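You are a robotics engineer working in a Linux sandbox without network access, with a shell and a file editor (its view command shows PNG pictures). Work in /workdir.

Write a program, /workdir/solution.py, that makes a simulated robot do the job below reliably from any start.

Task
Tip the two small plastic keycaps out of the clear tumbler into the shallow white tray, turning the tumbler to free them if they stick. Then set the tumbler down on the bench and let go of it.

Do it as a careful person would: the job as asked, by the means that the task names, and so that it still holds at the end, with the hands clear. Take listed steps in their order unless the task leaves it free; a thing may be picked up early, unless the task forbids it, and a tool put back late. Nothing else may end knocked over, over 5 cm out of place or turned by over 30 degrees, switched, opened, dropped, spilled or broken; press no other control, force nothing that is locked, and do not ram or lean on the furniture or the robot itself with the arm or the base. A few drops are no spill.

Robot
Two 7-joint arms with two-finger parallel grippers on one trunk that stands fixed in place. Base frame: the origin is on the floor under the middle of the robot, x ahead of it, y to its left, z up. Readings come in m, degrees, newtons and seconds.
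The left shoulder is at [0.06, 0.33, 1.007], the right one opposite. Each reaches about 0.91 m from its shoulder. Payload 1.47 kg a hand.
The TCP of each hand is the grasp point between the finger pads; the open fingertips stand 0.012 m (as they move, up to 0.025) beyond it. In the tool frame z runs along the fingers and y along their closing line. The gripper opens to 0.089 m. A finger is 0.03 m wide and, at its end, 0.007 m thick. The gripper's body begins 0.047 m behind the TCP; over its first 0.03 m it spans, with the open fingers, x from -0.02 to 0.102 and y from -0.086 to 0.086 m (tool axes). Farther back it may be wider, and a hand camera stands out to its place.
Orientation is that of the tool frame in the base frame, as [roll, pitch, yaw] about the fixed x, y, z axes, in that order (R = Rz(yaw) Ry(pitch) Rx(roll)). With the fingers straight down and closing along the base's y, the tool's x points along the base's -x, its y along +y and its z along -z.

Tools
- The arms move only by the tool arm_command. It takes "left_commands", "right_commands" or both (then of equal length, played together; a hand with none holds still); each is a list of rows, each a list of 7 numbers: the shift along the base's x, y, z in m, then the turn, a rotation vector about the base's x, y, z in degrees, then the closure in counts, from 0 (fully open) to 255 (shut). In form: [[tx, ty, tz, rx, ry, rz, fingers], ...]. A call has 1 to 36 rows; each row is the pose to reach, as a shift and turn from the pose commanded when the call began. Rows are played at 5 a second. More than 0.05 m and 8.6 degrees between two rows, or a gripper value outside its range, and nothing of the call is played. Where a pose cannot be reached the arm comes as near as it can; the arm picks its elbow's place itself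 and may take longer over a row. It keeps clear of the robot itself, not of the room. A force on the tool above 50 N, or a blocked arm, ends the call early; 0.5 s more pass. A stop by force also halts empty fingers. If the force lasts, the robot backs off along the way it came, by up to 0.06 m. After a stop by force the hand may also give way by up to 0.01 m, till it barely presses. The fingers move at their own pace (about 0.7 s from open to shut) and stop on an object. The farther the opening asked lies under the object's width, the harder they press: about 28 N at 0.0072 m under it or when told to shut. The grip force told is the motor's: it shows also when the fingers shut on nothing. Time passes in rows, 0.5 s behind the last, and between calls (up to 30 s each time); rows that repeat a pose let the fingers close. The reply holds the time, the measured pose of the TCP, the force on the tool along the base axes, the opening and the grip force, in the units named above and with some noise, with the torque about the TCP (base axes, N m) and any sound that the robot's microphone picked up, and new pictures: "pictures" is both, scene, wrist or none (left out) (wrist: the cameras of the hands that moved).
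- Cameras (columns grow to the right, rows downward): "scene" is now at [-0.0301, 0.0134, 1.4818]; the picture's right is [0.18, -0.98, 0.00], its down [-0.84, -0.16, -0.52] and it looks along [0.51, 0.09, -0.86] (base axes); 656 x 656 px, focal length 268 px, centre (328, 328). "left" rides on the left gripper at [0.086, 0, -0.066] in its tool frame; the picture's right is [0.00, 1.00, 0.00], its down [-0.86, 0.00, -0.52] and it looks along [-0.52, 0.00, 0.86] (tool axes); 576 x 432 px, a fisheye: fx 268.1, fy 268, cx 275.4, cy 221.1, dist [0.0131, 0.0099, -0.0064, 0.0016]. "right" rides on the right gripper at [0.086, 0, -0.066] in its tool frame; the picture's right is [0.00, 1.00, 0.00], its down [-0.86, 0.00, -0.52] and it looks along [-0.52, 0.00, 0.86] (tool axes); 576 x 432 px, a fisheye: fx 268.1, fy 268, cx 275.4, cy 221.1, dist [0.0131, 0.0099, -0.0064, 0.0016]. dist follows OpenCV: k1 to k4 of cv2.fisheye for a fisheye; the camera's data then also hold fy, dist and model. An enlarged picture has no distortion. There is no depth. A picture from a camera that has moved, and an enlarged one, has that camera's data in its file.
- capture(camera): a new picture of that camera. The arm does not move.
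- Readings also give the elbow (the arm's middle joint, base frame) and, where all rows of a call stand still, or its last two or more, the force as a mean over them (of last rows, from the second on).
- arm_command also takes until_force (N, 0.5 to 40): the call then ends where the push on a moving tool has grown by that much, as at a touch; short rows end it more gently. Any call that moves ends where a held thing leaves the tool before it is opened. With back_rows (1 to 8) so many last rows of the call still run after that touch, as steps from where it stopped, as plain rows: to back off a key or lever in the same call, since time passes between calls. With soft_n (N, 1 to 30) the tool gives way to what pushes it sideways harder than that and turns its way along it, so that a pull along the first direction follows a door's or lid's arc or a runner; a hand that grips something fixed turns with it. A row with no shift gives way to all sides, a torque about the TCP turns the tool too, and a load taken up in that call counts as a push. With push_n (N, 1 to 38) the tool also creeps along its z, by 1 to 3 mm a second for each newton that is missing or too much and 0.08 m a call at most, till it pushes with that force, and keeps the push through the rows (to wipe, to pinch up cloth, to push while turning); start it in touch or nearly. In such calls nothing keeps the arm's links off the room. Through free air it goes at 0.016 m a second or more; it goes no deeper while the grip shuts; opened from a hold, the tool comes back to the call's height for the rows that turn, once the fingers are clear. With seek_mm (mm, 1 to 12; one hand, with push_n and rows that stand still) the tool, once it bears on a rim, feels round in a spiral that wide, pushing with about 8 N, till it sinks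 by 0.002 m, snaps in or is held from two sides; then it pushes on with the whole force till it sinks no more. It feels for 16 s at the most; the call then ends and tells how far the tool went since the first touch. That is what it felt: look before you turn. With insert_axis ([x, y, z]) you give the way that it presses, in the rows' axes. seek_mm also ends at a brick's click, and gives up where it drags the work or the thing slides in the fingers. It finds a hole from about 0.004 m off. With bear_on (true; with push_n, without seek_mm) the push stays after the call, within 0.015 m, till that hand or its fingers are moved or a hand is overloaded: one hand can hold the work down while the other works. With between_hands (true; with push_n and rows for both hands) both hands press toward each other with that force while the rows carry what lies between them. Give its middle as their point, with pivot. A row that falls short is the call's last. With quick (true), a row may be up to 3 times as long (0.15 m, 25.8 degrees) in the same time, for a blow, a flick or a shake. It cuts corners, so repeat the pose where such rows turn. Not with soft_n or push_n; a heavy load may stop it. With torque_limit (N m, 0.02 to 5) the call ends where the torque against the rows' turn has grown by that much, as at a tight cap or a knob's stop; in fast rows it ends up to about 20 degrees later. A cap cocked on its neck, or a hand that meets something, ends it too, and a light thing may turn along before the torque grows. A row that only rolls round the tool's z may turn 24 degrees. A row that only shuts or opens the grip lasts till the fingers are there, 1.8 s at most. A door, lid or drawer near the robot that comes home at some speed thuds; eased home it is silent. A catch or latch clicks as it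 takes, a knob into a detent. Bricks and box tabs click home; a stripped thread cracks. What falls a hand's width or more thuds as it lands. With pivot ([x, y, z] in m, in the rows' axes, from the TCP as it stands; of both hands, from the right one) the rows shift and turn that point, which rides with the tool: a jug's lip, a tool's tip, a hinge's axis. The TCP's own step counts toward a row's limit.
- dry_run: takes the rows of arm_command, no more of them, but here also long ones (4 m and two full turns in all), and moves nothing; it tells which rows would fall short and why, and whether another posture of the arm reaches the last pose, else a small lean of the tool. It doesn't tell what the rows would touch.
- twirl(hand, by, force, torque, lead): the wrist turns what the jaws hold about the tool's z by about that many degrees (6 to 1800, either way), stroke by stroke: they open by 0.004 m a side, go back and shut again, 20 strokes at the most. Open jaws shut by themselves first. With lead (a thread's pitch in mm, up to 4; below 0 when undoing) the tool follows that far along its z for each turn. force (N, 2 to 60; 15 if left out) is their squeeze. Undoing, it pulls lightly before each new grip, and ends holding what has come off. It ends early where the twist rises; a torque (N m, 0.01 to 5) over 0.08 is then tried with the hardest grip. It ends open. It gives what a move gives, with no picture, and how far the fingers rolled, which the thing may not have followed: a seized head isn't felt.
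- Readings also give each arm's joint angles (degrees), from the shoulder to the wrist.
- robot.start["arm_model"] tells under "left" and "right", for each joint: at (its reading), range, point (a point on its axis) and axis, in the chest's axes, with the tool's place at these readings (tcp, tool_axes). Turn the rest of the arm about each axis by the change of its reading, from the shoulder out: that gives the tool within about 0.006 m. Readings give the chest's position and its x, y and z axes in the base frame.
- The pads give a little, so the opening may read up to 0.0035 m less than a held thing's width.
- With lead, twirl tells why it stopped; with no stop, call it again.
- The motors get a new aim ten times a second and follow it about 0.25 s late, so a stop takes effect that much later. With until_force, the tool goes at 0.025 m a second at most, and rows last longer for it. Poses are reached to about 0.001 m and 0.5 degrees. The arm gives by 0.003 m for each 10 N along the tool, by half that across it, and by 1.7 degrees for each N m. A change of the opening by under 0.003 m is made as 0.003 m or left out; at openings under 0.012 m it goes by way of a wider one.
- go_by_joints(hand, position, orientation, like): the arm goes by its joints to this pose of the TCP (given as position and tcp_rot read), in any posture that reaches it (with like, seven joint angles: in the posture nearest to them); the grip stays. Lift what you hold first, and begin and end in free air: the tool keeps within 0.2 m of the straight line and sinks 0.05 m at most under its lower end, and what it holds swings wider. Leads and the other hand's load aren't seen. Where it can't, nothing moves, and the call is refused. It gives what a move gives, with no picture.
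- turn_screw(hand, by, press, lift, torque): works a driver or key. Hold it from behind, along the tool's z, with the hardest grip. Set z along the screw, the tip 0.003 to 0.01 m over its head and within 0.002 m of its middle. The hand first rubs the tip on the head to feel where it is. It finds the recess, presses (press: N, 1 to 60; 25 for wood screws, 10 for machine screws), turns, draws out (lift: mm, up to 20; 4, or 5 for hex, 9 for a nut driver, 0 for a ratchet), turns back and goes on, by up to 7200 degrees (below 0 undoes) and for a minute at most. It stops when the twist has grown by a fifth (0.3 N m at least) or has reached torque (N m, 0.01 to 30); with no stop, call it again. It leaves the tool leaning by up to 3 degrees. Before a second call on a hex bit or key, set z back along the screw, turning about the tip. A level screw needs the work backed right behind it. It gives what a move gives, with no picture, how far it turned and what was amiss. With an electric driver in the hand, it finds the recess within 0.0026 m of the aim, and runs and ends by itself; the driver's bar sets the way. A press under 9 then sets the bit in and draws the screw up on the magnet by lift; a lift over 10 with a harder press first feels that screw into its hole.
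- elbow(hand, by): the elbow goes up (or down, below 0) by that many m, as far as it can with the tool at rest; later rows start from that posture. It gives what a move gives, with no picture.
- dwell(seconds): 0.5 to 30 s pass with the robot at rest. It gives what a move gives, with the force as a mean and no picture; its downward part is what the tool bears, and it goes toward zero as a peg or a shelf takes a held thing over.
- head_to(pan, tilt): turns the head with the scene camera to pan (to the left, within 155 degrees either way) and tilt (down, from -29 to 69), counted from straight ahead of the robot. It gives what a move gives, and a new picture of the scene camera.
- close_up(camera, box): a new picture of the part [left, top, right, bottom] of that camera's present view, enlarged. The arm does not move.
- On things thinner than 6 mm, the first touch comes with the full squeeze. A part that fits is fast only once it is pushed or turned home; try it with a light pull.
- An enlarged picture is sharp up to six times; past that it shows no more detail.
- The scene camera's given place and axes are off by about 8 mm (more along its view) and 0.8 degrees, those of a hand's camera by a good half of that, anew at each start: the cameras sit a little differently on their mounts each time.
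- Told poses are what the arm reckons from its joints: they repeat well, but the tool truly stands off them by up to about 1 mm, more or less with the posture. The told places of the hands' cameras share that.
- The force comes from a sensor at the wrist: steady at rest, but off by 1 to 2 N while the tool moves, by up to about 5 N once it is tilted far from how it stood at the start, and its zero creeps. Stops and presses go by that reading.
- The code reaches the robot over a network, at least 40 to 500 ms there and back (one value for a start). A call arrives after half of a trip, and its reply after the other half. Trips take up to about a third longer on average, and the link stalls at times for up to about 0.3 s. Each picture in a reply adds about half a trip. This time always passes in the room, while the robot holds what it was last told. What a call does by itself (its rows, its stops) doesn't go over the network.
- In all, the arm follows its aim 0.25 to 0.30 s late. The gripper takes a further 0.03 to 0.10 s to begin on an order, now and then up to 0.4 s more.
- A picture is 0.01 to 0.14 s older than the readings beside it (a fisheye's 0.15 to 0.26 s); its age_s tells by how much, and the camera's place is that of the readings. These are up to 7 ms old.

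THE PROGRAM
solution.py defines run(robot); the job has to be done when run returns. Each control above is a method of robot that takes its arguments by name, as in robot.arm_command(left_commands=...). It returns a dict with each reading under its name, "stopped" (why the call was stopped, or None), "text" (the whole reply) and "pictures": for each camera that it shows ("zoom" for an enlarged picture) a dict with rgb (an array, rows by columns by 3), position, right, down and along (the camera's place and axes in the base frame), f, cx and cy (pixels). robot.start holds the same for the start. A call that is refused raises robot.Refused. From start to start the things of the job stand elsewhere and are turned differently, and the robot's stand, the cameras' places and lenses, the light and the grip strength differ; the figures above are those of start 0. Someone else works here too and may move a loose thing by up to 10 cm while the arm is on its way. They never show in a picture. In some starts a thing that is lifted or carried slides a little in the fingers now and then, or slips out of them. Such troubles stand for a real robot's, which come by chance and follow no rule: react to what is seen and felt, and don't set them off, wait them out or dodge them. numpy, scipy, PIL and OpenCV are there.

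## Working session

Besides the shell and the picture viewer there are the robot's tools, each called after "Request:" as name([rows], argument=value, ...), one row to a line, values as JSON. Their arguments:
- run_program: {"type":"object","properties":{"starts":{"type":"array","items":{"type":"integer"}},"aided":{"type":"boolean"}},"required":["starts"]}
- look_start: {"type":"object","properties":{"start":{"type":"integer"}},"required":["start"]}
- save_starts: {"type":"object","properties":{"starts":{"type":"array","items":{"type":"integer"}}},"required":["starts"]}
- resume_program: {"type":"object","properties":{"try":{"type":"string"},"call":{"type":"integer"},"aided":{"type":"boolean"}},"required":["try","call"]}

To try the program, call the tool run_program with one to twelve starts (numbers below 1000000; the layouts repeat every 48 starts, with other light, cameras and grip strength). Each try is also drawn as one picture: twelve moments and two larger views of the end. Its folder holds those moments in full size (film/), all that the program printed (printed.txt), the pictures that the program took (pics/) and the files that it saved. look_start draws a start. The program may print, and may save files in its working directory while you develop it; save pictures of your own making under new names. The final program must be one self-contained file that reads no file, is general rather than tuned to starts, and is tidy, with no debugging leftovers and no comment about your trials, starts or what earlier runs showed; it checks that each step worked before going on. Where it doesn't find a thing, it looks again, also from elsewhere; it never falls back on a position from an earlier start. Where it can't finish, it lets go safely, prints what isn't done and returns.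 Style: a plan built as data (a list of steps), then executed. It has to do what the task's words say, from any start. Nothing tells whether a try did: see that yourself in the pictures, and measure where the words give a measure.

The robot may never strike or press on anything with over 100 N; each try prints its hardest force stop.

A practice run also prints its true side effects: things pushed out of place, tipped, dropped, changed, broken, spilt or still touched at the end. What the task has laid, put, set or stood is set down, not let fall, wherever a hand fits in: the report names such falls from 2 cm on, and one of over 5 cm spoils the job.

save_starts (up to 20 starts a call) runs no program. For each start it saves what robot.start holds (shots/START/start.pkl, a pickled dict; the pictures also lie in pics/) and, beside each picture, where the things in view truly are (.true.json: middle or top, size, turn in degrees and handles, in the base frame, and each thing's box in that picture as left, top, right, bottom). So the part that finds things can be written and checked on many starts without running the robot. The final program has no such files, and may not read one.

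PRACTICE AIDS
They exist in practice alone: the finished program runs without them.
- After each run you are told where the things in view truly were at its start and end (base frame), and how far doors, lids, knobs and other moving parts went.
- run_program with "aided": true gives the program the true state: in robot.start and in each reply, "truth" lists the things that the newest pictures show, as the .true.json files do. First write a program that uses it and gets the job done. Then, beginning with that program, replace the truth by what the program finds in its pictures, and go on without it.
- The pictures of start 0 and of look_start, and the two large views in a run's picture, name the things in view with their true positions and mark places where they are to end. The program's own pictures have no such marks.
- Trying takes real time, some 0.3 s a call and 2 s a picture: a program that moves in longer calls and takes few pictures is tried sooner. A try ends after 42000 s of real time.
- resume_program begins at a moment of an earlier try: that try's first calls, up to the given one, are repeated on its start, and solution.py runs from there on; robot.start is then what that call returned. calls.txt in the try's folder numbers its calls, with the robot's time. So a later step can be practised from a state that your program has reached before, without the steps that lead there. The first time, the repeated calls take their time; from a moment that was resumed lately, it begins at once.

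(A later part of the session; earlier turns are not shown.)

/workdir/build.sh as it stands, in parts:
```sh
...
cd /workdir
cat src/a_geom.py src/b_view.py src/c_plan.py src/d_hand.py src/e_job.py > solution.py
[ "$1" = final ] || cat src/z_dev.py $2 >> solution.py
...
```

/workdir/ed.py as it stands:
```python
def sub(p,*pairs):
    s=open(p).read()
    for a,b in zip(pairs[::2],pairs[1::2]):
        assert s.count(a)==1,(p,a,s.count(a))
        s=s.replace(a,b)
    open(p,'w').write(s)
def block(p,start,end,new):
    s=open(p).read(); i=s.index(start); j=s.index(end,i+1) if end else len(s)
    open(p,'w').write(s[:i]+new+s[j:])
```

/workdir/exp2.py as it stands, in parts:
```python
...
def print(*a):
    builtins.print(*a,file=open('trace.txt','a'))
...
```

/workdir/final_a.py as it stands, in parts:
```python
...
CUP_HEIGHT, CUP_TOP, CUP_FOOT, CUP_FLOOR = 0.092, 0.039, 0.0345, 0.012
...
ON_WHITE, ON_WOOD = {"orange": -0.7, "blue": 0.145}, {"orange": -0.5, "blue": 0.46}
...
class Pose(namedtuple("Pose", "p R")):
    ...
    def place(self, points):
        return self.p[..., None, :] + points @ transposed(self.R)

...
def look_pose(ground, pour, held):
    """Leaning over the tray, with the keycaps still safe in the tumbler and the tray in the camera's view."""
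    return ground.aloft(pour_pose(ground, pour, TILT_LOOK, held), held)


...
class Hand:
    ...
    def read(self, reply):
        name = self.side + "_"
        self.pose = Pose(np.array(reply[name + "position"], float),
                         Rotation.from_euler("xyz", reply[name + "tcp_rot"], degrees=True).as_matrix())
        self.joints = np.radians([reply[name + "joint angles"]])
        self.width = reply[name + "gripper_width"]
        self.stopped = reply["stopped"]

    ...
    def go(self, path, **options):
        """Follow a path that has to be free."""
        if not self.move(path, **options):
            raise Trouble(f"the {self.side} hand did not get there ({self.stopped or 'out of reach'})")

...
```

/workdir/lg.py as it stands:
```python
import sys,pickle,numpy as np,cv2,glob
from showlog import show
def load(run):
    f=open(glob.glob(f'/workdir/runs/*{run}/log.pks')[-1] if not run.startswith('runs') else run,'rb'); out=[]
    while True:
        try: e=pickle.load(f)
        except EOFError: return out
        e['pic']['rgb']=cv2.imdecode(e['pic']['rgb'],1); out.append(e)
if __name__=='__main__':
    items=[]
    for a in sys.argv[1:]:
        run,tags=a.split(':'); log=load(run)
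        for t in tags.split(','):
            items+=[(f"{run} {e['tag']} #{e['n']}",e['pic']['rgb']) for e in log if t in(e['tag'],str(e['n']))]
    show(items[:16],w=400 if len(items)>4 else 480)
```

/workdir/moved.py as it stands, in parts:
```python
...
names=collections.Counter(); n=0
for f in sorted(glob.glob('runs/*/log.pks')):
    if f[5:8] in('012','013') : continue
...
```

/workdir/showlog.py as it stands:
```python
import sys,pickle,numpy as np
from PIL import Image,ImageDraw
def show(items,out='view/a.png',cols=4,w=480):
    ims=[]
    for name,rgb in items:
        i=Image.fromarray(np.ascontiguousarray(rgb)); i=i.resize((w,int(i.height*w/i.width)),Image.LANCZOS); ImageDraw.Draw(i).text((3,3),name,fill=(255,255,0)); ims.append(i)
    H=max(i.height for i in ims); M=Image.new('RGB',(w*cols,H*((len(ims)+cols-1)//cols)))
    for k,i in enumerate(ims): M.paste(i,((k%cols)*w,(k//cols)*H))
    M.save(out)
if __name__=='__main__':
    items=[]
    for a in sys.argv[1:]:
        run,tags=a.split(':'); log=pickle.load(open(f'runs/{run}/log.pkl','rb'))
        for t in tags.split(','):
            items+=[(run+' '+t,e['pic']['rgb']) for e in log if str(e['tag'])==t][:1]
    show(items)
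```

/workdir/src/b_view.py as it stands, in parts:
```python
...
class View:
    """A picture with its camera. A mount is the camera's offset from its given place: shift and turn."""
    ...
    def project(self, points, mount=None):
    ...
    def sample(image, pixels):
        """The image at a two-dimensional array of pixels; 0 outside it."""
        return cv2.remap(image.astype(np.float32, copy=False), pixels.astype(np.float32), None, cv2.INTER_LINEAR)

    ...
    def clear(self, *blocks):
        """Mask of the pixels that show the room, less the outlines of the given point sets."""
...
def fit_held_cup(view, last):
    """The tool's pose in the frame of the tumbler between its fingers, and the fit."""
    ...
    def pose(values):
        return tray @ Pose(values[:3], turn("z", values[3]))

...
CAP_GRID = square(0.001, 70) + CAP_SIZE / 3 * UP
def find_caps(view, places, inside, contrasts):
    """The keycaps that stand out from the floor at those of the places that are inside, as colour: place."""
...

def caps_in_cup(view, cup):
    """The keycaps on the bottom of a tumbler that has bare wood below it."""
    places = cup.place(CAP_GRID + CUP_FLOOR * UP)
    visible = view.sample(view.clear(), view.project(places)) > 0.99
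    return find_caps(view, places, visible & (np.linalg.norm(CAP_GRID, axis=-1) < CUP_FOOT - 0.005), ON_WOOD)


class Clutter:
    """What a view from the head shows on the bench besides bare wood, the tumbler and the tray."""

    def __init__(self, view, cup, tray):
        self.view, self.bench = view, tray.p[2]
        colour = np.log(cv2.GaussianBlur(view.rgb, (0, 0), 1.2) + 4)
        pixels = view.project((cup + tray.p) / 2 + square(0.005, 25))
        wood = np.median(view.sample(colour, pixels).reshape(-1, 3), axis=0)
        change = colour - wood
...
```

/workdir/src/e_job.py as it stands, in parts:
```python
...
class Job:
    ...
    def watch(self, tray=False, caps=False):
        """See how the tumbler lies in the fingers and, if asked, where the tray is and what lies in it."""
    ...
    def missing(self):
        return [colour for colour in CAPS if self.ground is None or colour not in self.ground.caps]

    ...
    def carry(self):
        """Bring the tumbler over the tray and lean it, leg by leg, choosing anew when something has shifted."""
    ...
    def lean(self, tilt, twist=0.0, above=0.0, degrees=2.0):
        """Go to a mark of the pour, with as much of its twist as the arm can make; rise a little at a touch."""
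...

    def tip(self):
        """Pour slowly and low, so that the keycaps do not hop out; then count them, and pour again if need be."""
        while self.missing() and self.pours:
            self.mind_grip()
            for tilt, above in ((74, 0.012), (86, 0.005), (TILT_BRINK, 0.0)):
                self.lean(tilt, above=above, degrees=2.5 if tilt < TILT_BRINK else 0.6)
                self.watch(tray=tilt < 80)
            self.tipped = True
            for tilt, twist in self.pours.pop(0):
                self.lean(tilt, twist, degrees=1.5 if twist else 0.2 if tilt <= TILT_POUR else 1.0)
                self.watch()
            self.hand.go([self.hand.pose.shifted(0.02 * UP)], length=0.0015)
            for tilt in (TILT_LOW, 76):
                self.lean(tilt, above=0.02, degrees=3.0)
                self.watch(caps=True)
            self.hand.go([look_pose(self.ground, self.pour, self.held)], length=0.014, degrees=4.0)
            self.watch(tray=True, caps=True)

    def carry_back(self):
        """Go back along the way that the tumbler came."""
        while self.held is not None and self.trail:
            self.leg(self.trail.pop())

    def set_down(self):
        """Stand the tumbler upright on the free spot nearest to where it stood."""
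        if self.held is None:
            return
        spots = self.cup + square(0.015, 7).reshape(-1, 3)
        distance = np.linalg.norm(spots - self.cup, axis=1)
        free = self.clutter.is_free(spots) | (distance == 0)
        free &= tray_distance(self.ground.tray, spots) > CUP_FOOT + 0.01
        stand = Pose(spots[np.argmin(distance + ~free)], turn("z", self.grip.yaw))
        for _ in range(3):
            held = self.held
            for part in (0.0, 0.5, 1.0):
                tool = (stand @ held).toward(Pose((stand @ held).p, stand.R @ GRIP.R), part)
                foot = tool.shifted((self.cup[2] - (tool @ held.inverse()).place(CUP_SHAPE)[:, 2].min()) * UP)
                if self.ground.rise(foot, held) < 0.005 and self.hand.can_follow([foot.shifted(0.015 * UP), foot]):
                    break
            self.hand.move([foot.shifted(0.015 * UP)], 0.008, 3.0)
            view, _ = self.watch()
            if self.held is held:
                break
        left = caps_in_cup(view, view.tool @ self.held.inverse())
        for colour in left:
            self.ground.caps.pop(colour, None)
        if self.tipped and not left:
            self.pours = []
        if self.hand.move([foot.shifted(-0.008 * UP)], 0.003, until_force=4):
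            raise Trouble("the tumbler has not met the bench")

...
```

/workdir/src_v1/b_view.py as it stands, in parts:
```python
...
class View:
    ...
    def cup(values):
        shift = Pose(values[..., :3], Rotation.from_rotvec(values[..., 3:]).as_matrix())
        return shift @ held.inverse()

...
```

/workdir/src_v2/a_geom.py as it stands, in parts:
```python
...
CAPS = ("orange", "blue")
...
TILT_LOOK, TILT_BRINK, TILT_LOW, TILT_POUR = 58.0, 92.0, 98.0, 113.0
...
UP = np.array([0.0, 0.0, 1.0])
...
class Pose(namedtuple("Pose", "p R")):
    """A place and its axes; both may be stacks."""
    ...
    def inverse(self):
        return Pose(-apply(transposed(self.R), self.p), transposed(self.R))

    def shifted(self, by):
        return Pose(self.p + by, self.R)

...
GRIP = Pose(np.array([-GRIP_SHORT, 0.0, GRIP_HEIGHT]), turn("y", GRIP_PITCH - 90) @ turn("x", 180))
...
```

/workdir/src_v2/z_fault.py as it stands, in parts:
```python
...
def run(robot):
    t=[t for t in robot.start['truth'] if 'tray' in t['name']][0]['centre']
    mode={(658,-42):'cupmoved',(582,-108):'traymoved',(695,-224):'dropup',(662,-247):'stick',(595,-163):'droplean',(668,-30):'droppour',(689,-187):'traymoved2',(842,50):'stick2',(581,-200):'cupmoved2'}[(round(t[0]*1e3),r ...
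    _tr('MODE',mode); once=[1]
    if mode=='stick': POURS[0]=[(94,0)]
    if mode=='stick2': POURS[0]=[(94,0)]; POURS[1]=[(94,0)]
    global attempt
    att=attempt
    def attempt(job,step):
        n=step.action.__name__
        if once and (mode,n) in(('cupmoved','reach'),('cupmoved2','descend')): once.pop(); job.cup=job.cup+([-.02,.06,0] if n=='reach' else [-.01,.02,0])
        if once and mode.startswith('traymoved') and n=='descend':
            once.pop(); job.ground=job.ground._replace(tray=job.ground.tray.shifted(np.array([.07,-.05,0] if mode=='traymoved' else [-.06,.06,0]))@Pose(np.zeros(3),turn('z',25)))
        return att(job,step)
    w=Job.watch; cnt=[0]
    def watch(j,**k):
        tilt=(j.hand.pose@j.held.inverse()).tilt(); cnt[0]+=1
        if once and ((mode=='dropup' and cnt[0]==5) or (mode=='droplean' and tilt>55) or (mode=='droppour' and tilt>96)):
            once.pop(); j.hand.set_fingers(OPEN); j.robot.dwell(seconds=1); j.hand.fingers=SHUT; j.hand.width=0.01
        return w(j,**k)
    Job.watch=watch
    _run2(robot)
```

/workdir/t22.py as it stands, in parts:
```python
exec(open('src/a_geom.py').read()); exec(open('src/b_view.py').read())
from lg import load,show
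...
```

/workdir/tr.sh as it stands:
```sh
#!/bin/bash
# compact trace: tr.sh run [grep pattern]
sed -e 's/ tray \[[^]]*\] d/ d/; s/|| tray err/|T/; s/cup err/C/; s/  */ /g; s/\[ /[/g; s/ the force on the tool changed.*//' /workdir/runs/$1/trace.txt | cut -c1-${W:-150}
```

```bash
cd /workdir && cp final_a.py solution.py; W=200 ./tr.sh 020_start321 | sed -E 's/ caps \[.*\]\](.*)/\1/; s/ w0\.0[0-9]*//; s/ C \[[^]]*\]//' | cut -c1-140 | head -90
```

```text
clear_view ok #2 t=6 cpu 0.0 
survey ok #4 t=8 cpu 0.8 cup [685. 53.4 740. ] tray [890.9 -57.4 740. ] 115 caps [] |T [-10.1 -19.4 0. ] caps []
reach ok #6 t=13 cpu 1.2 cup [699.4 68.9 738.4] tray [905.4 -41.9 738.4] 115 right yaw 62 cost 1.85 mount [-1.4 -1. 1.8 0.8 -0.4 0
descend ok #10 t=17 cpu 0.1 cup [700.5 70. 738. ] tray [905.4 -41.9 738.4] 115 caps [] |T [4.4 -3.9 -1.6] caps []
 #13 F[-0.4 -0.4 0.8] slip 2/0 tilt 0 lip 89 d15 |T [4.4 -3.9 -1.6] tilt 0
take ok #13 t=21 cpu 0.2 
 #15 F[0. 0. -2.2] slip 2/0 tilt 0 lip 126 d1 |T [2.4 0. -2.2] tilt 0
lift ok #15 t=23 cpu 0.2 
 dry ok ['stopped', 'text', 'every row is in reach', 'truth', 'pictures'] every row is in reach
 pour [40. 18. 0.] 180.0 60.0
 #18 F[-0.6 -0.2 -2. ] slip 2/0 tilt 1 lip 126 d1 |T [1.8 0.3 -2.3] tilt 0
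 #20 F[-0.7 -0.4 -2.2] slip 2/0 tilt 1 lip 126 d2 |T [1.4 0.1 -2.1] tilt 0
 #22 F[-0.4 -0.3 -2.1] slip 2/0 tilt 0 lip 126 d3 |T [1.4 0.1 -2.1] tilt 0
 #24 F[-0.8 -0.1 -2.1] slip 2/0 tilt 9 lip 123 d4 |T [1.4 0.1 -2.1] tilt 8
 #26 F[-0.6 0.1 -1.8] slip 2/0 tilt 21 lip 118 d3 |T [1.5 0.1 -1.9] tilt 21
 #28 F[-0.6 -0.4 -1.9] slip 2/0 tilt 33 lip 107 d2 |T [0.3 0.7 -0.9] tilt 33
 #30 F[-0.6 0. -1.7] slip 2/0 tilt 42 lip 99 d2 |T [0.2 1.2 -0.7] tilt 42
 #32 F[-0.8 -0.1 -1.8] slip 2/0 tilt 50 lip 90 d2 |T [-0.3 2.5 -0.7] tilt 50
 #34 F[-0.5 0. -1.7] slip 2/1 tilt 58 lip 79 d2 |T [-0.5 2.1 -0.8] tilt 57
carry ok #34 t=40 cpu 2.2 
 #36 F[-0.7 0. -1.9] slip 2/1 tilt 74 lip 37 d3 |T [-0.6 2.1 0.2] tilt 74
 #38 F[-0.6 -0.2 -1.5] slip 2/1 tilt 86 lip 19 d3 |T [-0.6 2.1 0.2] tilt 85
 #40 F[-0.6 -0.4 -2. ] slip 2/1 tilt 92 lip 10 d3 |T [-0.6 2.1 0.2] tilt 91
 #42 F[-0.7 -0.4 -2. ] slip 2/1 tilt 95 lip 9 d3 |T [-0.6 2.1 0.2] tilt 94
 #44 F[-0.4 -0.3 -1.9] slip 2/1 tilt 98 lip 7 d3 |T [-0.6 2.1 0.2] tilt 97
 #46 F[-0.7 -0.3 -2.2] slip 2/1 tilt 101 lip 7 d3 |T [-0.6 2.1 0.2] tilt 101
 #48 F[-0.8 -0.4 -2. ] slip 2/1 tilt 104 lip 7 d3 |T [-0.6 2.1 0.2] tilt 103
 #50 F[-0.5 0. -1.8] slip 2/1 tilt 107 lip 7 d3 |T [-0.6 2.1 0.2] tilt 106
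 #52 F[-0.7 -0.1 -1.9] slip 2/1 tilt 110 lip 8 d3 |T [-0.6 2.1 0.2] tilt 109
 #54 F[-0.4 -0.2 -2.2] slip 2/1 tilt 113 lip 10 d3 |T [-0.6 2.1 0.2] tilt 113
 #57 F[-0.7 -0.1 -1.5] slip 2/1 tilt 98 lip 27 d3 ob |T [-0.6 2.1 0.2] tilt 97
 #59 F[-0.5 0. -1.8] slip 2/1 tilt 76 lip 45 d3 ob |T [-0.6 2.1 0.2] tilt 75
 #61 F[-0.8 0.3 -1.8] slip 2/1 tilt 58 lip 78 d2 ob |T [0.7 -0.2 0.1] tilt 57
tip ok #61 t=89 cpu 2.9 
 #63 F[-0.7 -0.2 -1.7] slip 2/1 tilt 51 lip 91 d2 ob |T [0.3 -0.1 -1.1] tilt 50
 #65 F[-0.7 0. -1.5] slip 2/1 tilt 42 lip 99 d3 ob |T [0.4 0.1 -1.2] tilt 42
 #67 F[-0.9 -0.1 -1.5] slip 2/1 tilt 34 lip 109 d2 ob |T [0.5 0.7 -1.4] tilt 33
 #69 F[-0.4 -0.3 -1.5] slip 2/1 tilt 22 lip 118 d2 ob |T [0.7 0.9 -1.9] tilt 21
 #71 F[-0.7 -0.4 -2. ] slip 2/1 tilt 9 lip 124 d3 ob |T [0.7 0.9 -1.9] tilt 8 caps []
 #73 F[-0.6 -0.2 -1.5] slip 2/1 tilt 1 lip 127 d4 ob |T [0.7 0.9 -1.9] tilt 0 caps []
 #75 F[-0.4 -0.5 -1.9] slip 2/1 tilt 1 lip 126 d4 ob |T [0.9 1. -1.9] tilt 0
 #77 F[-0.5 -0.4 -1.8] slip 2/1 tilt 1 lip 126 d2 ob |T [1.3 0.1 -1.9] tilt 0
 #79 F[-0.4 -0.1 -2. ] slip 2/1 tilt 0 lip 126 d1 ob |T [1.9 0.3 -2. ] tilt 0
carry_back ok #79 t=106 cpu 2.2 
 #82 F[-0.5 -0.3 -1.8] slip 2/1 tilt 0 lip 103 d1 ob |T [1.9 0.3 -2. ] tilt 0
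 STOP 83 arm_command stopped in row 7 (right hand):
set_down ok #83 t=110 cpu 0.2 
let_go ok #84 t=112 cpu 0.0 
withdraw ok #87 t=120 cpu 0.0 
check ok #90 t=121 cpu 0.8 cup [698.8 69. 738.4] tray [904.7 -41.8 738.4] 115
```

```bash
cd /workdir && awk '{printf "%s:%s:%s ", $1,$2,substr($4,1,3)}' runs/019_start321/calls.txt | sed 's/:cap//g; s/:arm/a/g' | cut -c1-1900; echo; ls runs/019_start321/pics | head -8; ls runs/019_start321/pics | wc -l; ls runs/019_start321; python3 - <<'E'
import json,glob
f=sorted(glob.glob('/workdir/runs/019_start321/pics/*.json'))
print(f[-1],open(f[-8]).read()[:600])
E
```

```text
1:2.8a 2:6.9a 3:8.1:hea 4:8.2:clo 5:14.5:go_ 6:14.6 7:16.4a 8:16.5 9:18.2a 10:18.3 11:20.6a 12:22.0a 13:22.1 14:23.8a 15:23.9 16:24.4:dry 17:26.3a 18:26.4 19:28.6a 20:28.7 21:29.0:dry 22:30.4a 23:30.7 24:32.9a 25:34.3a 26:36.5a 27:38.7a 28:42.3:go_ 29:43.4:hea 30:43.6:clo 31:51.0:go_ 32:51.0 33:52.7a 34:52.8 35:54.5a 36:54.6 37:56.8a 38:58.4a 39:58.5 40:60.3a 41:60.4 42:60.8:dry 43:62.2a 44:62.4 45:64.0a 46:64.0 47:65.6a 48:65.7 49:67.0a 50:67.1 51:69.0a 52:69.1 53:71.2a 54:71.3 55:73.4a 56:73.5 57:76.3a 58:76.4 59:78.3a 60:78.4 61:81.5a 62:81.7 63:86.8a 64:86.9 65:90.9a 66:91.0 67:94.9a 68:95.0 69:99.2a 70:99.2 71:103.4a 72:103.5 73:108.8a 74:108.9 75:112.7a 76:112.7 77:116.5a 78:118.8a 79:118.9 80:121.6a 81:121.7 82:123.6a 83:123.7 84:126.7a 85:126.8 86:129.4a 87:129.5 88:132.5a 89:132.6 90:139.8a 91:139.9 92:147.2a 93:147.3 94:148.9a 95:149.0 96:155.0a 97:155.1 98:155.3:dry 99:156.9a 100:157.2 101:157.5:dry 102:159.4a 103:159.5 104:159.8:dry 105:161.4a 106:161.5 107:161.7:dry 108:163.1a 109:163.2 110:167.0a 111:171.8a 112:171.8 113:174.4a 114:174.5 115:176.6a 116:176.6 117:180.1a 118:180.2 119:182.4a 120:182.5 121:185.7a 122:185.8 123:192.6a 124:192.7 125:200.5a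 126:200.6 127:202.8a 128:202.9 129:203.2:dry 130:206.3a 131:206.4 132:207.8a 133:207.9 134:208.2 135:208.4 136:208.8 137:209.0 138:212.8a 139:215.6a 140:215.7 141:218.3a 142:218.4 143:220.4a 144:220.5 145:222.9a 146:223.0 147:225.0a 148:225.1 149:227.2a 150:227.2 151:228.7a 152:228.7 153:230.3a 154:230.4 155:232.0a 156:232.1 157:233.7a 158:233.8 159:234.1:dry 160:235.8a 161:235.9 162:238.2a 163:239.6a 164:241.8a 165:244.0a 166:249.4:go_ 167:250.5:hea 168:250.7:clo 169:251.4:clo 

000_left.json
000_left.png
000_right.json
000_right.png
000_scene.json
000_scene.png
004_scene.json
004_scene.png
160
calls.txt
film
film.png
pics
printed.txt
solution.py
/workdir/runs/019_start321/pics/199_zoom.json {"position": [0.7785, 0.0571, 0.9084], "right": [-0.0537, -0.9985, 0.0009], "down": [-0.7568, 0.0401, -0.6524], "along": [0.6514, -0.0358, -0.7579], "f": 268.1, "cx": 275.4, "cy": 221.1, "fy": 268.0, "dist": [0.0131, 0.0099, -0.0064, 0.0016], "model": "fisheye", "age_s": 0.176}
```

View /workdir/runs/019_start321/film.png

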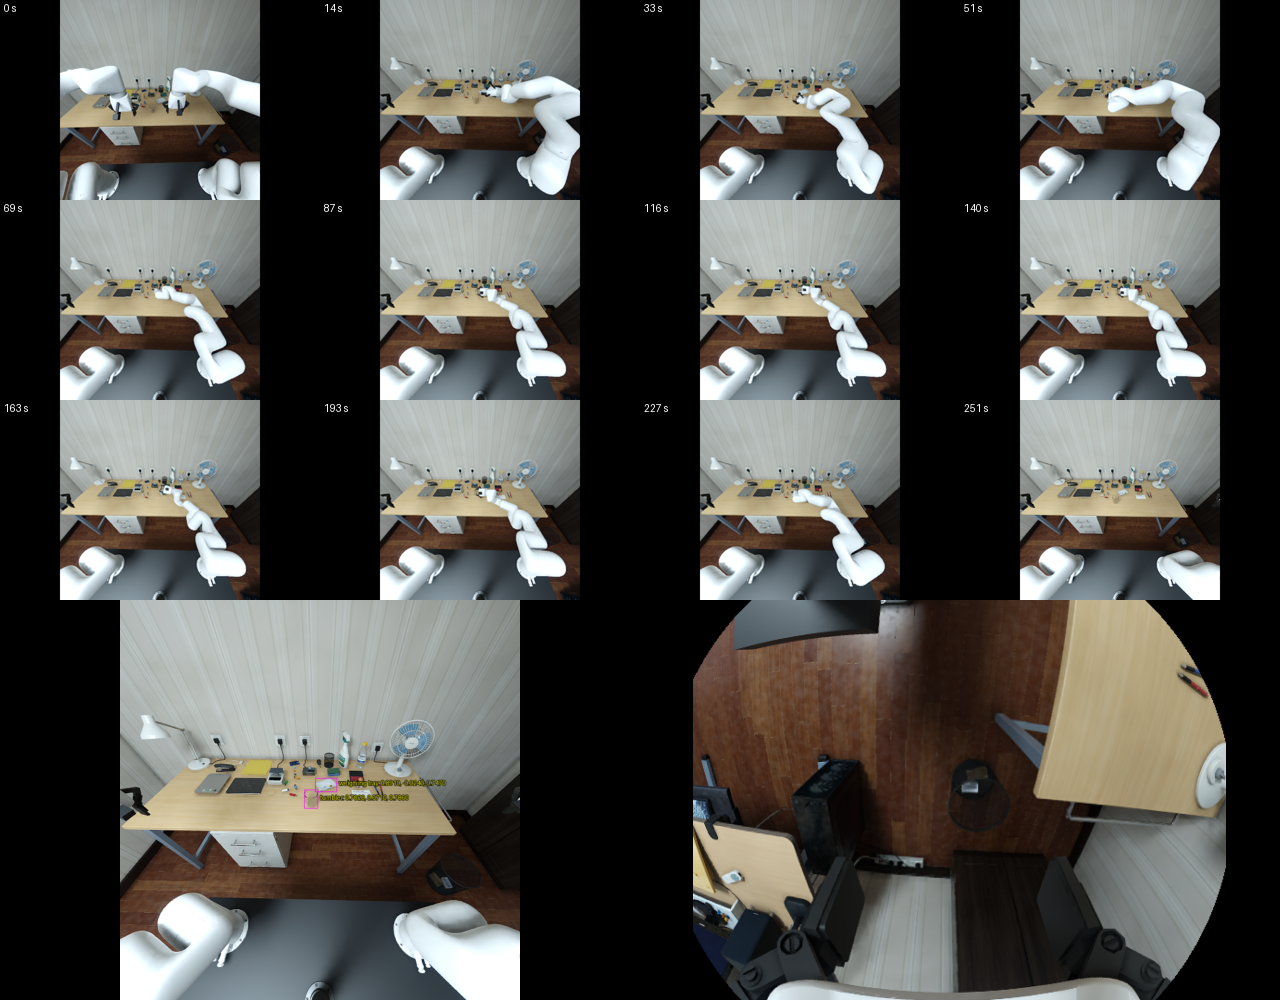

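```bash
cd /workdir && cat > pv.py <<'E'
import sys,glob,cv2,numpy as np
from showlog import show
d='runs/'+sys.argv[1]
calls=[l.split() for l in open(d+'/calls.txt')]; shots=[int(c[0]) for c in calls if c[3] in('capture','head_to','close_up')]
files=[f for f in sorted(glob.glob(d+'/pics/*.png')) if '/000_' not in f]
assert len(files)==len(shots),(len(files),len(shots))
m=dict(zip(shots,files))
if __name__=='__main__':
    show([(n,cv2.imread(m[int(n)])[...,::-1].copy()) for n in sys.argv[2:]],w=400)
E
python3 pv.py 019_start321 56 62 76 79 81 83 97 109 112 116 126 144
```

```text
(no output)
```

View /workdir/view/a.png

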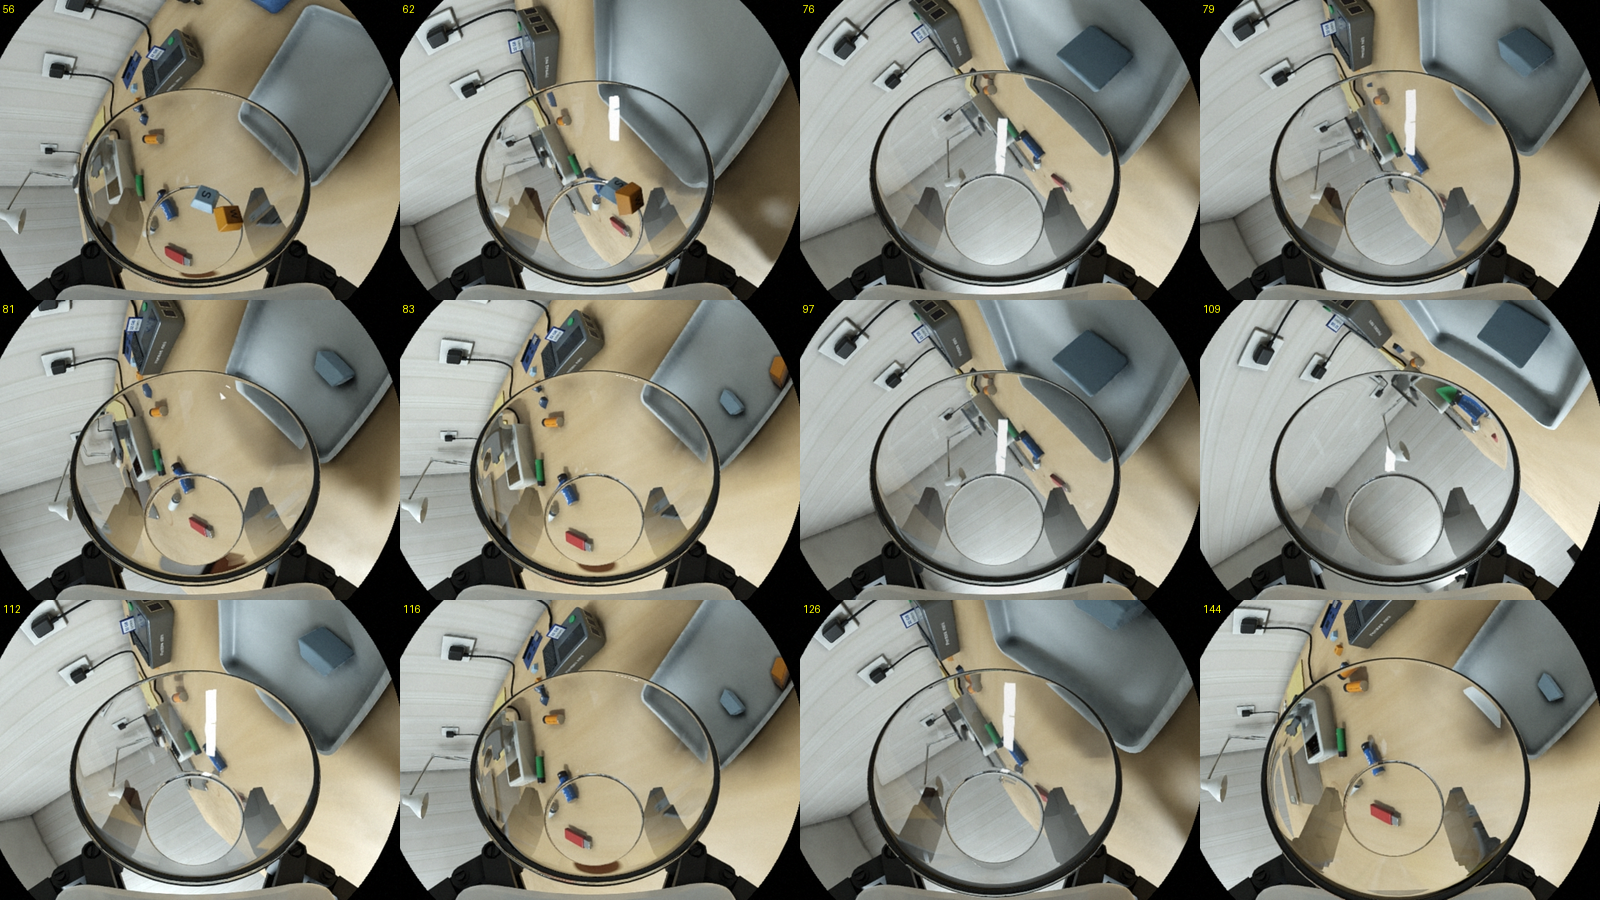

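```bash
cd /workdir && cat > t23.py <<'E'
exec(open('src/a_geom.py').read()); exec(open('src/b_view.py').read())
from lg import load,show
import glob,pickle,os,collections
if not os.path.exists('lean.pkl'):
    V=[]
    for f in sorted(glob.glob('runs/*/log.pks')):
        if f[5:8] in('012','013','005','006'): continue
        L=load(f)
        for tag in('carry','tip','set_down'):
            E=[e for e in L if e['tag']==tag]
            if not E: continue
            e=E[-1]; v=View(e['pic'],Pose(*e['pose'])); v.mount=e['mount']
            held,fit=fit_held_cup(v,GRIP); e['cup']=tuple(v.tool@held.inverse()); e['run']=f[5:-8]; V.append(e)
        E=[e for e in L if e['tag']=='lift']
        if E:
            e=E[0]; v=View(e['pic'],Pose(*e['pose'])); v.mount=e['mount']
            held,fit=fit_held_cup(v,GRIP); e['cup']=tuple(v.tool@held.inverse()); e['run']=f[5:-8]; V.append(e)
    pickle.dump(V,open('lean.pkl','wb'))
V=pickle.load(open('lean.pkl','rb')); C=collections.defaultdict(list); items=[]
for e in V:
    v=View(e['pic'],Pose(*e['pose'])); v.mount=e['mount']; r=caps_in_cup(v,Pose(*e['cup']))
    k=''.join(sorted(c[0] for c in r)); C[e['tag'],k].append(e['run'][4:].replace('start',''))
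    if (e['tag']=='carry' and k!='bo') or (e['tag']=='tip' and k): items.append((e['run']+e['tag']+k,e['pic']['rgb'][130:430,120:420]))
for k in sorted(C): print(k,len(C[k]),C[k][:10] if len(C[k])<15 else '')
if items: show(items[:12],w=300)
E
python3 t23.py
```

```text
('carry', '') 1 ['18']
('carry', 'bo') 64 
('carry', 'o') 2 ['56', '250']
('lift', 'bo') 67 
('set_down', '') 67 
('tip', '') 63 
('tip', 'b') 3 ['63', '111', '114']
('tip', 'bo') 1 ['321']
```

View /workdir/view/a.png

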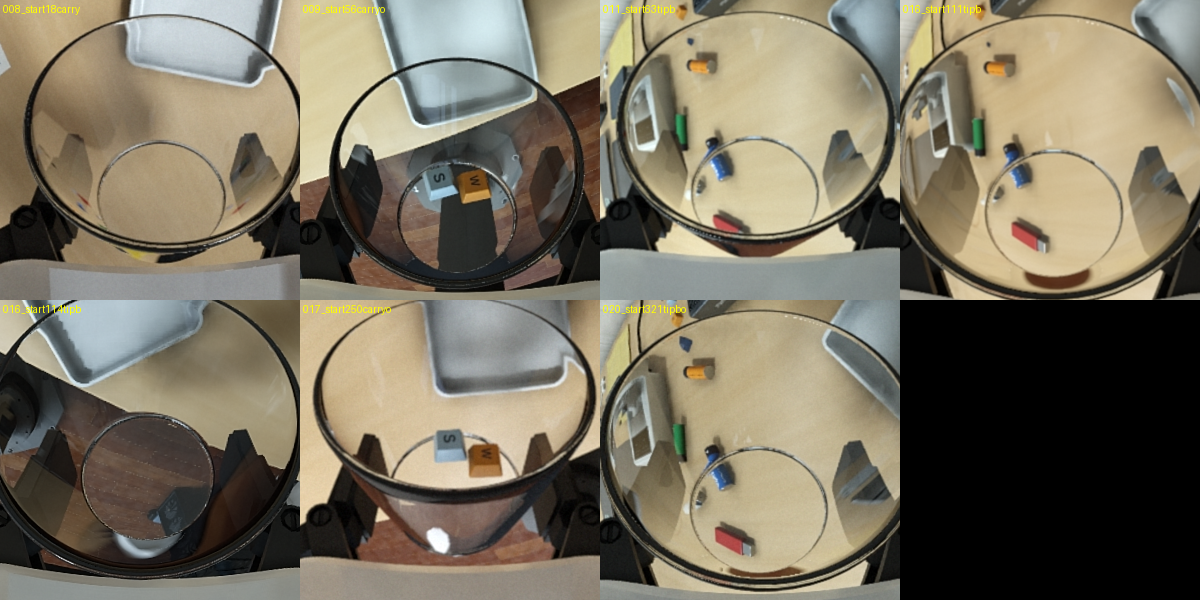

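```bash
cd /workdir && python3 - <<'E'
from ed import *
block('src/e_job.py','    def tip(self):','    def carry_back(self):','''    def pour_out(self, marks):
        """Pour slowly and low, so that the keycaps do not hop out."""
        for tilt, above in ((74, 0.012), (86, 0.005), (TILT_BRINK, 0.0)):
            self.lean(tilt, above=above, degrees=2.5 if tilt < TILT_BRINK else 0.6)
            self.watch(tray=tilt < 80)
        self.tipped = True
        for tilt, twist in marks:
            self.lean(tilt, twist, degrees=1.5 if twist else 0.2 if tilt <= TILT_POUR else 1.0)
            self.watch()

    def tilt_back(self):
        """Lean the tumbler back, counting the keycaps in the tray. Gives those that stay in it in every view."""
        self.hand.go([self.hand.pose.shifted(0.02 * UP)], length=0.0015)
        stuck = set(CAPS)
        for tilt in (TILT_LOW, 76, TILT_LOOK):
            if tilt > TILT_LOOK:
                self.lean(tilt, above=0.02, degrees=3.0)
            else:
                self.hand.go([look_pose(self.ground, self.pour, self.held)], length=0.014, degrees=4.0)
            view, _ = self.watch(tray=tilt == TILT_LOOK, caps=True)
            stuck &= set(caps_in_cup(view, view.tool @ self.held.inverse()))
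        return stuck & set(self.missing())

    def tip(self):
        """Pour; while a keycap sticks in the tumbler, pour again, more steeply and turning it."""
        self.pour_out(self.pours.pop(0))
        while self.tilt_back() and self.pours:
            self.carry()
            self.pour_out(self.pours.pop(0))

''')
sub('src/b_view.py','''"""The keycaps on the bottom of a tumbler that has bare wood below it."""''','''"""The keycaps on the bottom of the tumbler; a coloured thing behind it may pass for one."""''')
E
cat > t24.py <<'E'
exec(open('src/a_geom.py').read()); exec(open('src/b_view.py').read())
from lg import load
import glob,collections
from multiprocessing import Pool
def one(f):
    cv2.setNumThreads(1)
    L=load(f); T=[e for e in L if e['tag']=='tip']; c=[e for e in L if e['tag']=='carry']
    if len(T)!=13: return None
    def S(E):
        s=set(CAPS)
        for e in E:
            v=View(e['pic'],Pose(*e['pose'])); v.mount=e['mount']; held,_=fit_held_cup(v,GRIP)
            s&=set(caps_in_cup(v,v.tool@held.inverse()))
        return ''.join(sorted(x[0] for x in s))
    return f[5:-8],S([c[-1],T[0],T[3]]),S(T[-3:])
if __name__=='__main__':
    R=[r for r in Pool().map(one,sorted(glob.glob('runs/0[12]*/log.pks'))) if r]
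    print('full',collections.Counter(r[1] for r in R),'empty',collections.Counter(r[2] for r in R),[r for r in R if r[2]])
E
python3 t24.py
```

```text
full Counter({'o': 26, '': 19, 'bo': 7, 'b': 4}) empty Counter({'': 56}) []
```

```bash
cd /workdir && sed -i 's/S(\[c\[-1\],T\[0\],T\[3\]\]),S(T\[-3:\])/S([c[-1],T[0]]),S(T[-2:])/' t24.py && python3 t24.py
```

```text
full Counter({'bo': 49, 'o': 6, 'b': 1}) empty Counter({'': 54, 'b': 2}) [('011_start63', 'bo', 'b'), ('020_start321', 'bo', 'b')]
```

```bash
cd /workdir && cat > t24.py <<'E'
exec(open('src/a_geom.py').read()); exec(open('src/b_view.py').read())
from lg import load
import glob,collections
from multiprocessing import Pool
def one(f):
    cv2.setNumThreads(1)
    L=load(f); T=[e for e in L if e['tag']=='tip']; c=[e for e in L if e['tag']=='carry']
    if len(T)!=13: return None
    def S(E):
        s=[]
        for e in E:
            v=View(e['pic'],Pose(*e['pose'])); v.mount=e['mount']; held,_=fit_held_cup(v,GRIP); cup=v.tool@held.inverse()
            s.append({k:(p-cup.p)@cup.R for k,p in caps_in_cup(v,cup).items()})
        return [round(np.linalg.norm(s[0][k]-s[1][k])*1e3,1) for k in s[0] if k in s[1]]
    return f[5:-8],S([c[-1],T[0]]),S(T[-2:])
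if __name__=='__main__':
    R=[r for r in Pool().map(one,sorted(glob.glob('runs/0[12]*/log.pks'))) if r]
    print('full',np.percentile(sum((r[1] for r in R),[]),[50,75,90,95,100]),'empty',[r for r in R if r[2]])
E
python3 t24.py
```

```text
full [ 3.8   6.    9.46 12.28 14.1 ] empty [('011_start63', [np.float64(5.0), np.float64(9.5)], [np.float64(16.3)]), ('020_start321', [np.float64(14.1), np.float64(8.7)], [np.float64(15.2)])]
```

```bash
cd /workdir && python3 - <<'E'
from ed import *
block('src/e_job.py','    def tilt_back(self):','    def tip(self):','''    def tilt_back(self):
        """Lean the tumbler back, counting the keycaps in the tray. True if a missing one rides along in the tumbler."""
        self.hand.go([self.hand.pose.shifted(0.02 * UP)], length=0.0015)
        for tilt in (TILT_LOW, 76):
            self.lean(tilt, above=0.02, degrees=3.0)
            view, _ = self.watch(caps=True)
        before = caps_in_cup(view, self.held)
        self.hand.go([look_pose(self.ground, self.pour, self.held)], length=0.014, degrees=4.0)
        view, _ = self.watch(tray=True, caps=True)
        after = caps_in_cup(view, self.held)
        return any(np.linalg.norm(after[colour] - before[colour]) < 0.008
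                   for colour in self.missing() if colour in before and colour in after)

''')
sub('src/e_job.py','left = caps_in_cup(view, view.tool @ self.held.inverse())','left = caps_in_cup(view, self.held)')
block('src/b_view.py','def caps_in_cup(','class Clutter','''def caps_in_cup(view, held):
    """The keycaps on the bottom of the held tumbler, in its frame. A coloured thing behind it may pass for one."""
    cup = view.tool @ held.inverse()
    places = cup.place(CAP_GRID + CUP_FLOOR * UP)
    visible = view.sample(view.clear(), view.project(places)) > 0.99
    caps = find_caps(view, places, visible & (np.linalg.norm(CAP_GRID, axis=-1) < CUP_FOOT - 0.005), ON_WOOD)
    return {colour: (place - cup.p) @ cup.R for colour, place in caps.items()}


''')
sub('src/z_fault.py',"(581,-200):'cupmoved2'}","(581,-200):'cupmoved2',(901,-38):'stick',(636,-42):'stick2',(888,116):'stick'}")
E
./build.sh dev src/z_fault.py;  awk 'length>120{print FILENAME":"FNR": "length}' src/[a-e]_*.py
```

```text
1246 solution.py
```

Request:
run_program(starts=[339,343,357,364,369], aided=true)

```text
start 339: the program ran to its end; ended at 293 s after 201 calls; force stops 0; side effects: none; picture: runs/021_start339/film.png
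truly, at the start (base frame, m): tumbler middle [0.7, 0.07, 0.786], turned 180.0 degrees; weighing tray middle [0.662, -0.247, 0.747], turned -53.0 degrees
truly, at the end (base frame, m): tumbler middle [0.695, 0.071, 0.786], turned -167.0 degrees; weighing tray middle [0.662, -0.247, 0.747], turned -53.0 degrees; spare keycap middle [0.656, -0.267, 0.751], turned -81.0 degrees; spare keycap middle [0.675, -0.251, 0.749], turned 18.0 degrees
truly, parts that move: charger lid turns from 0 (shut) to 110 (open) degrees: -0 at the start, -0 to -0 on the way, -0 at the end; small computer's power button slides from 0 (shut) to 2 (open) mm: -0 at the start, -0 to -0 on the way, -0 at the end; ink pad lid turns from 0 (shut) to 178 (open) degrees: 178 at the start, 178 to 178 on the way, 178 at the end
Could not tip the keycaps out: the tumbler has slid in the fingers and needs a new grip.
Done: both keycaps lie in the tray and the tumbler stands on the bench.

start 343: the program ran to its end; ended at 187 s after 123 calls; force stops 0; side effects: none; picture: runs/021_start343/film.png
truly, at the start (base frame, m): tumbler middle [0.7, 0.07, 0.786], turned 180.0 degrees; weighing tray middle [0.842, 0.05, 0.747], turned -39.0 degrees
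truly, at the end (base frame, m): tumbler middle [0.7, 0.069, 0.786], turned 180.0 degrees; weighing tray middle [0.842, 0.05, 0.747], turned -39.0 degrees; spare keycap middle [0.825, 0.079, 0.749], turned 170.0 degrees; spare keycap middle [0.831, 0.062, 0.751], turned 178.0 degrees
truly, parts that move: charger lid turns from 0 (shut) to 110 (open) degrees: -0 at the start, -0 to -0 on the way, -0 at the end; small computer's power button slides from 0 (shut) to 2 (open) mm: -0 at the start, -0 to -0 on the way, -0 at the end; ink pad lid turns from 0 (shut) to 178 (open) degrees: 178 at the start, 178 to 178 on the way, 178 at the end
Done: both keycaps lie in the tray and the tumbler stands on the bench.

start 357: the program ran to its end; ended at 175 s after 123 calls; force stops 0; side effects: none; picture: runs/021_start357/film.png
truly, at the start (base frame, m): tumbler middle [0.7, 0.12, 0.786], turned 180.0 degrees; weighing tray middle [0.636, -0.042, 0.747], turned -41.0 degrees; usb stick middle [0.78, 0.25, 0.744], turned -108.0 degrees
truly, at the end (base frame, m): tumbler middle [0.699, 0.119, 0.786], turned 180.0 degrees; weighing tray middle [0.636, -0.042, 0.747], turned -41.0 degrees; spare keycap middle [0.625, -0.066, 0.751], turned -38.0 degrees; spare keycap middle [0.655, -0.052, 0.749], turned -16.0 degrees
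truly, parts that move: charger lid turns from 0 (shut) to 110 (open) degrees: -0 at the start, -0 to -0 on the way, -0 at the end; ink pad lid turns from 0 (shut) to 178 (open) degrees: 178 at the start, 178 to 178 on the way, 178 at the end
Done: both keycaps lie in the tray and the tumbler stands on the bench.

start 364: the program ran to its end; ended at 151 s after 108 calls; force stops 0; side effects: none; picture: runs/021_start364/film.png
truly, at the start (base frame, m): tumbler middle [0.7, 0.12, 0.786], turned 180.0 degrees; weighing tray middle [0.888, 0.116, 0.747], turned 133.0 degrees
truly, at the end (base frame, m): tumbler middle [0.7, 0.121, 0.786], turned -179.0 degrees; weighing tray middle [0.888, 0.116, 0.747], turned 133.0 degrees; spare keycap middle [0.89, 0.13, 0.749], turned -22.0 degrees; spare keycap middle [0.863, 0.145, 0.749], turned -140.0 degrees
truly, parts that move: charger lid turns from 0 (shut) to 110 (open) degrees: -0 at the start, -0 to -0 on the way, -0 at the end; small computer's power button slides from 0 (shut) to 2 (open) mm: -0 at the start, -0 to -0 on the way, -0 at the end
Done: both keycaps lie in the tray and the tumbler stands on the bench.

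start 369: the program ran to its end; ended at 204 s after 138 calls; force stops 0; side effects: none; picture: runs/021_start369/film.png
truly, at the start (base frame, m): tumbler middle [0.7, 0.07, 0.786], turned 180.0 degrees; weighing tray middle [0.901, -0.038, 0.747], turned -64.0 degrees
truly, at the end (base frame, m): tumbler middle [0.701, 0.069, 0.786], turned -178.0 degrees; weighing tray middle [0.901, -0.038, 0.747], turned -64.0 degrees; spare keycap middle [0.866, -0.051, 0.751], turned 110.0 degrees; spare keycap middle [0.869, -0.032, 0.751], turned -27.0 degrees
truly, parts that move: small computer's power button slides from 0 (shut) to 2 (open) mm: -0 at the start, -0 to -0 on the way, -0 at the end; charger lid turns from 0 (shut) to 110 (open) degrees: -0 at the start, -0 to -0 on the way, -0 at the end
Could not carry it to the tray: the tray cannot be reached with this grip.
Done: both keycaps lie in the tray and the tumbler stands on the bench.
```

```bash
cd /workdir && python3 sm.py 021
```

```text
339 R-14c0.82 slip19/1@15t1 slip20/8@44t84 tip_FAILED_#54 slip21/12@62t11 R-13c0.82 slip4/1@107t1 slip8/4@136t83 slip9/9@164t92 fell 105,105 wall 27/z11 36/z9
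343 L22c1.22 slip4/1@34t74 fell 104,110 wall 32/z9 42/z11
357 R-10c0.84 fell 109,109 wall 19/z11 39/z9
364 L10c1.33 fell 107,112 wall 33/z9 26/z9
369 R62c1.70 slip17/2@20t2 carry_FAILED_#20 R2c2.30 slip6/3@88t103 fell 103,108 wall 7/z11 18/z11
```

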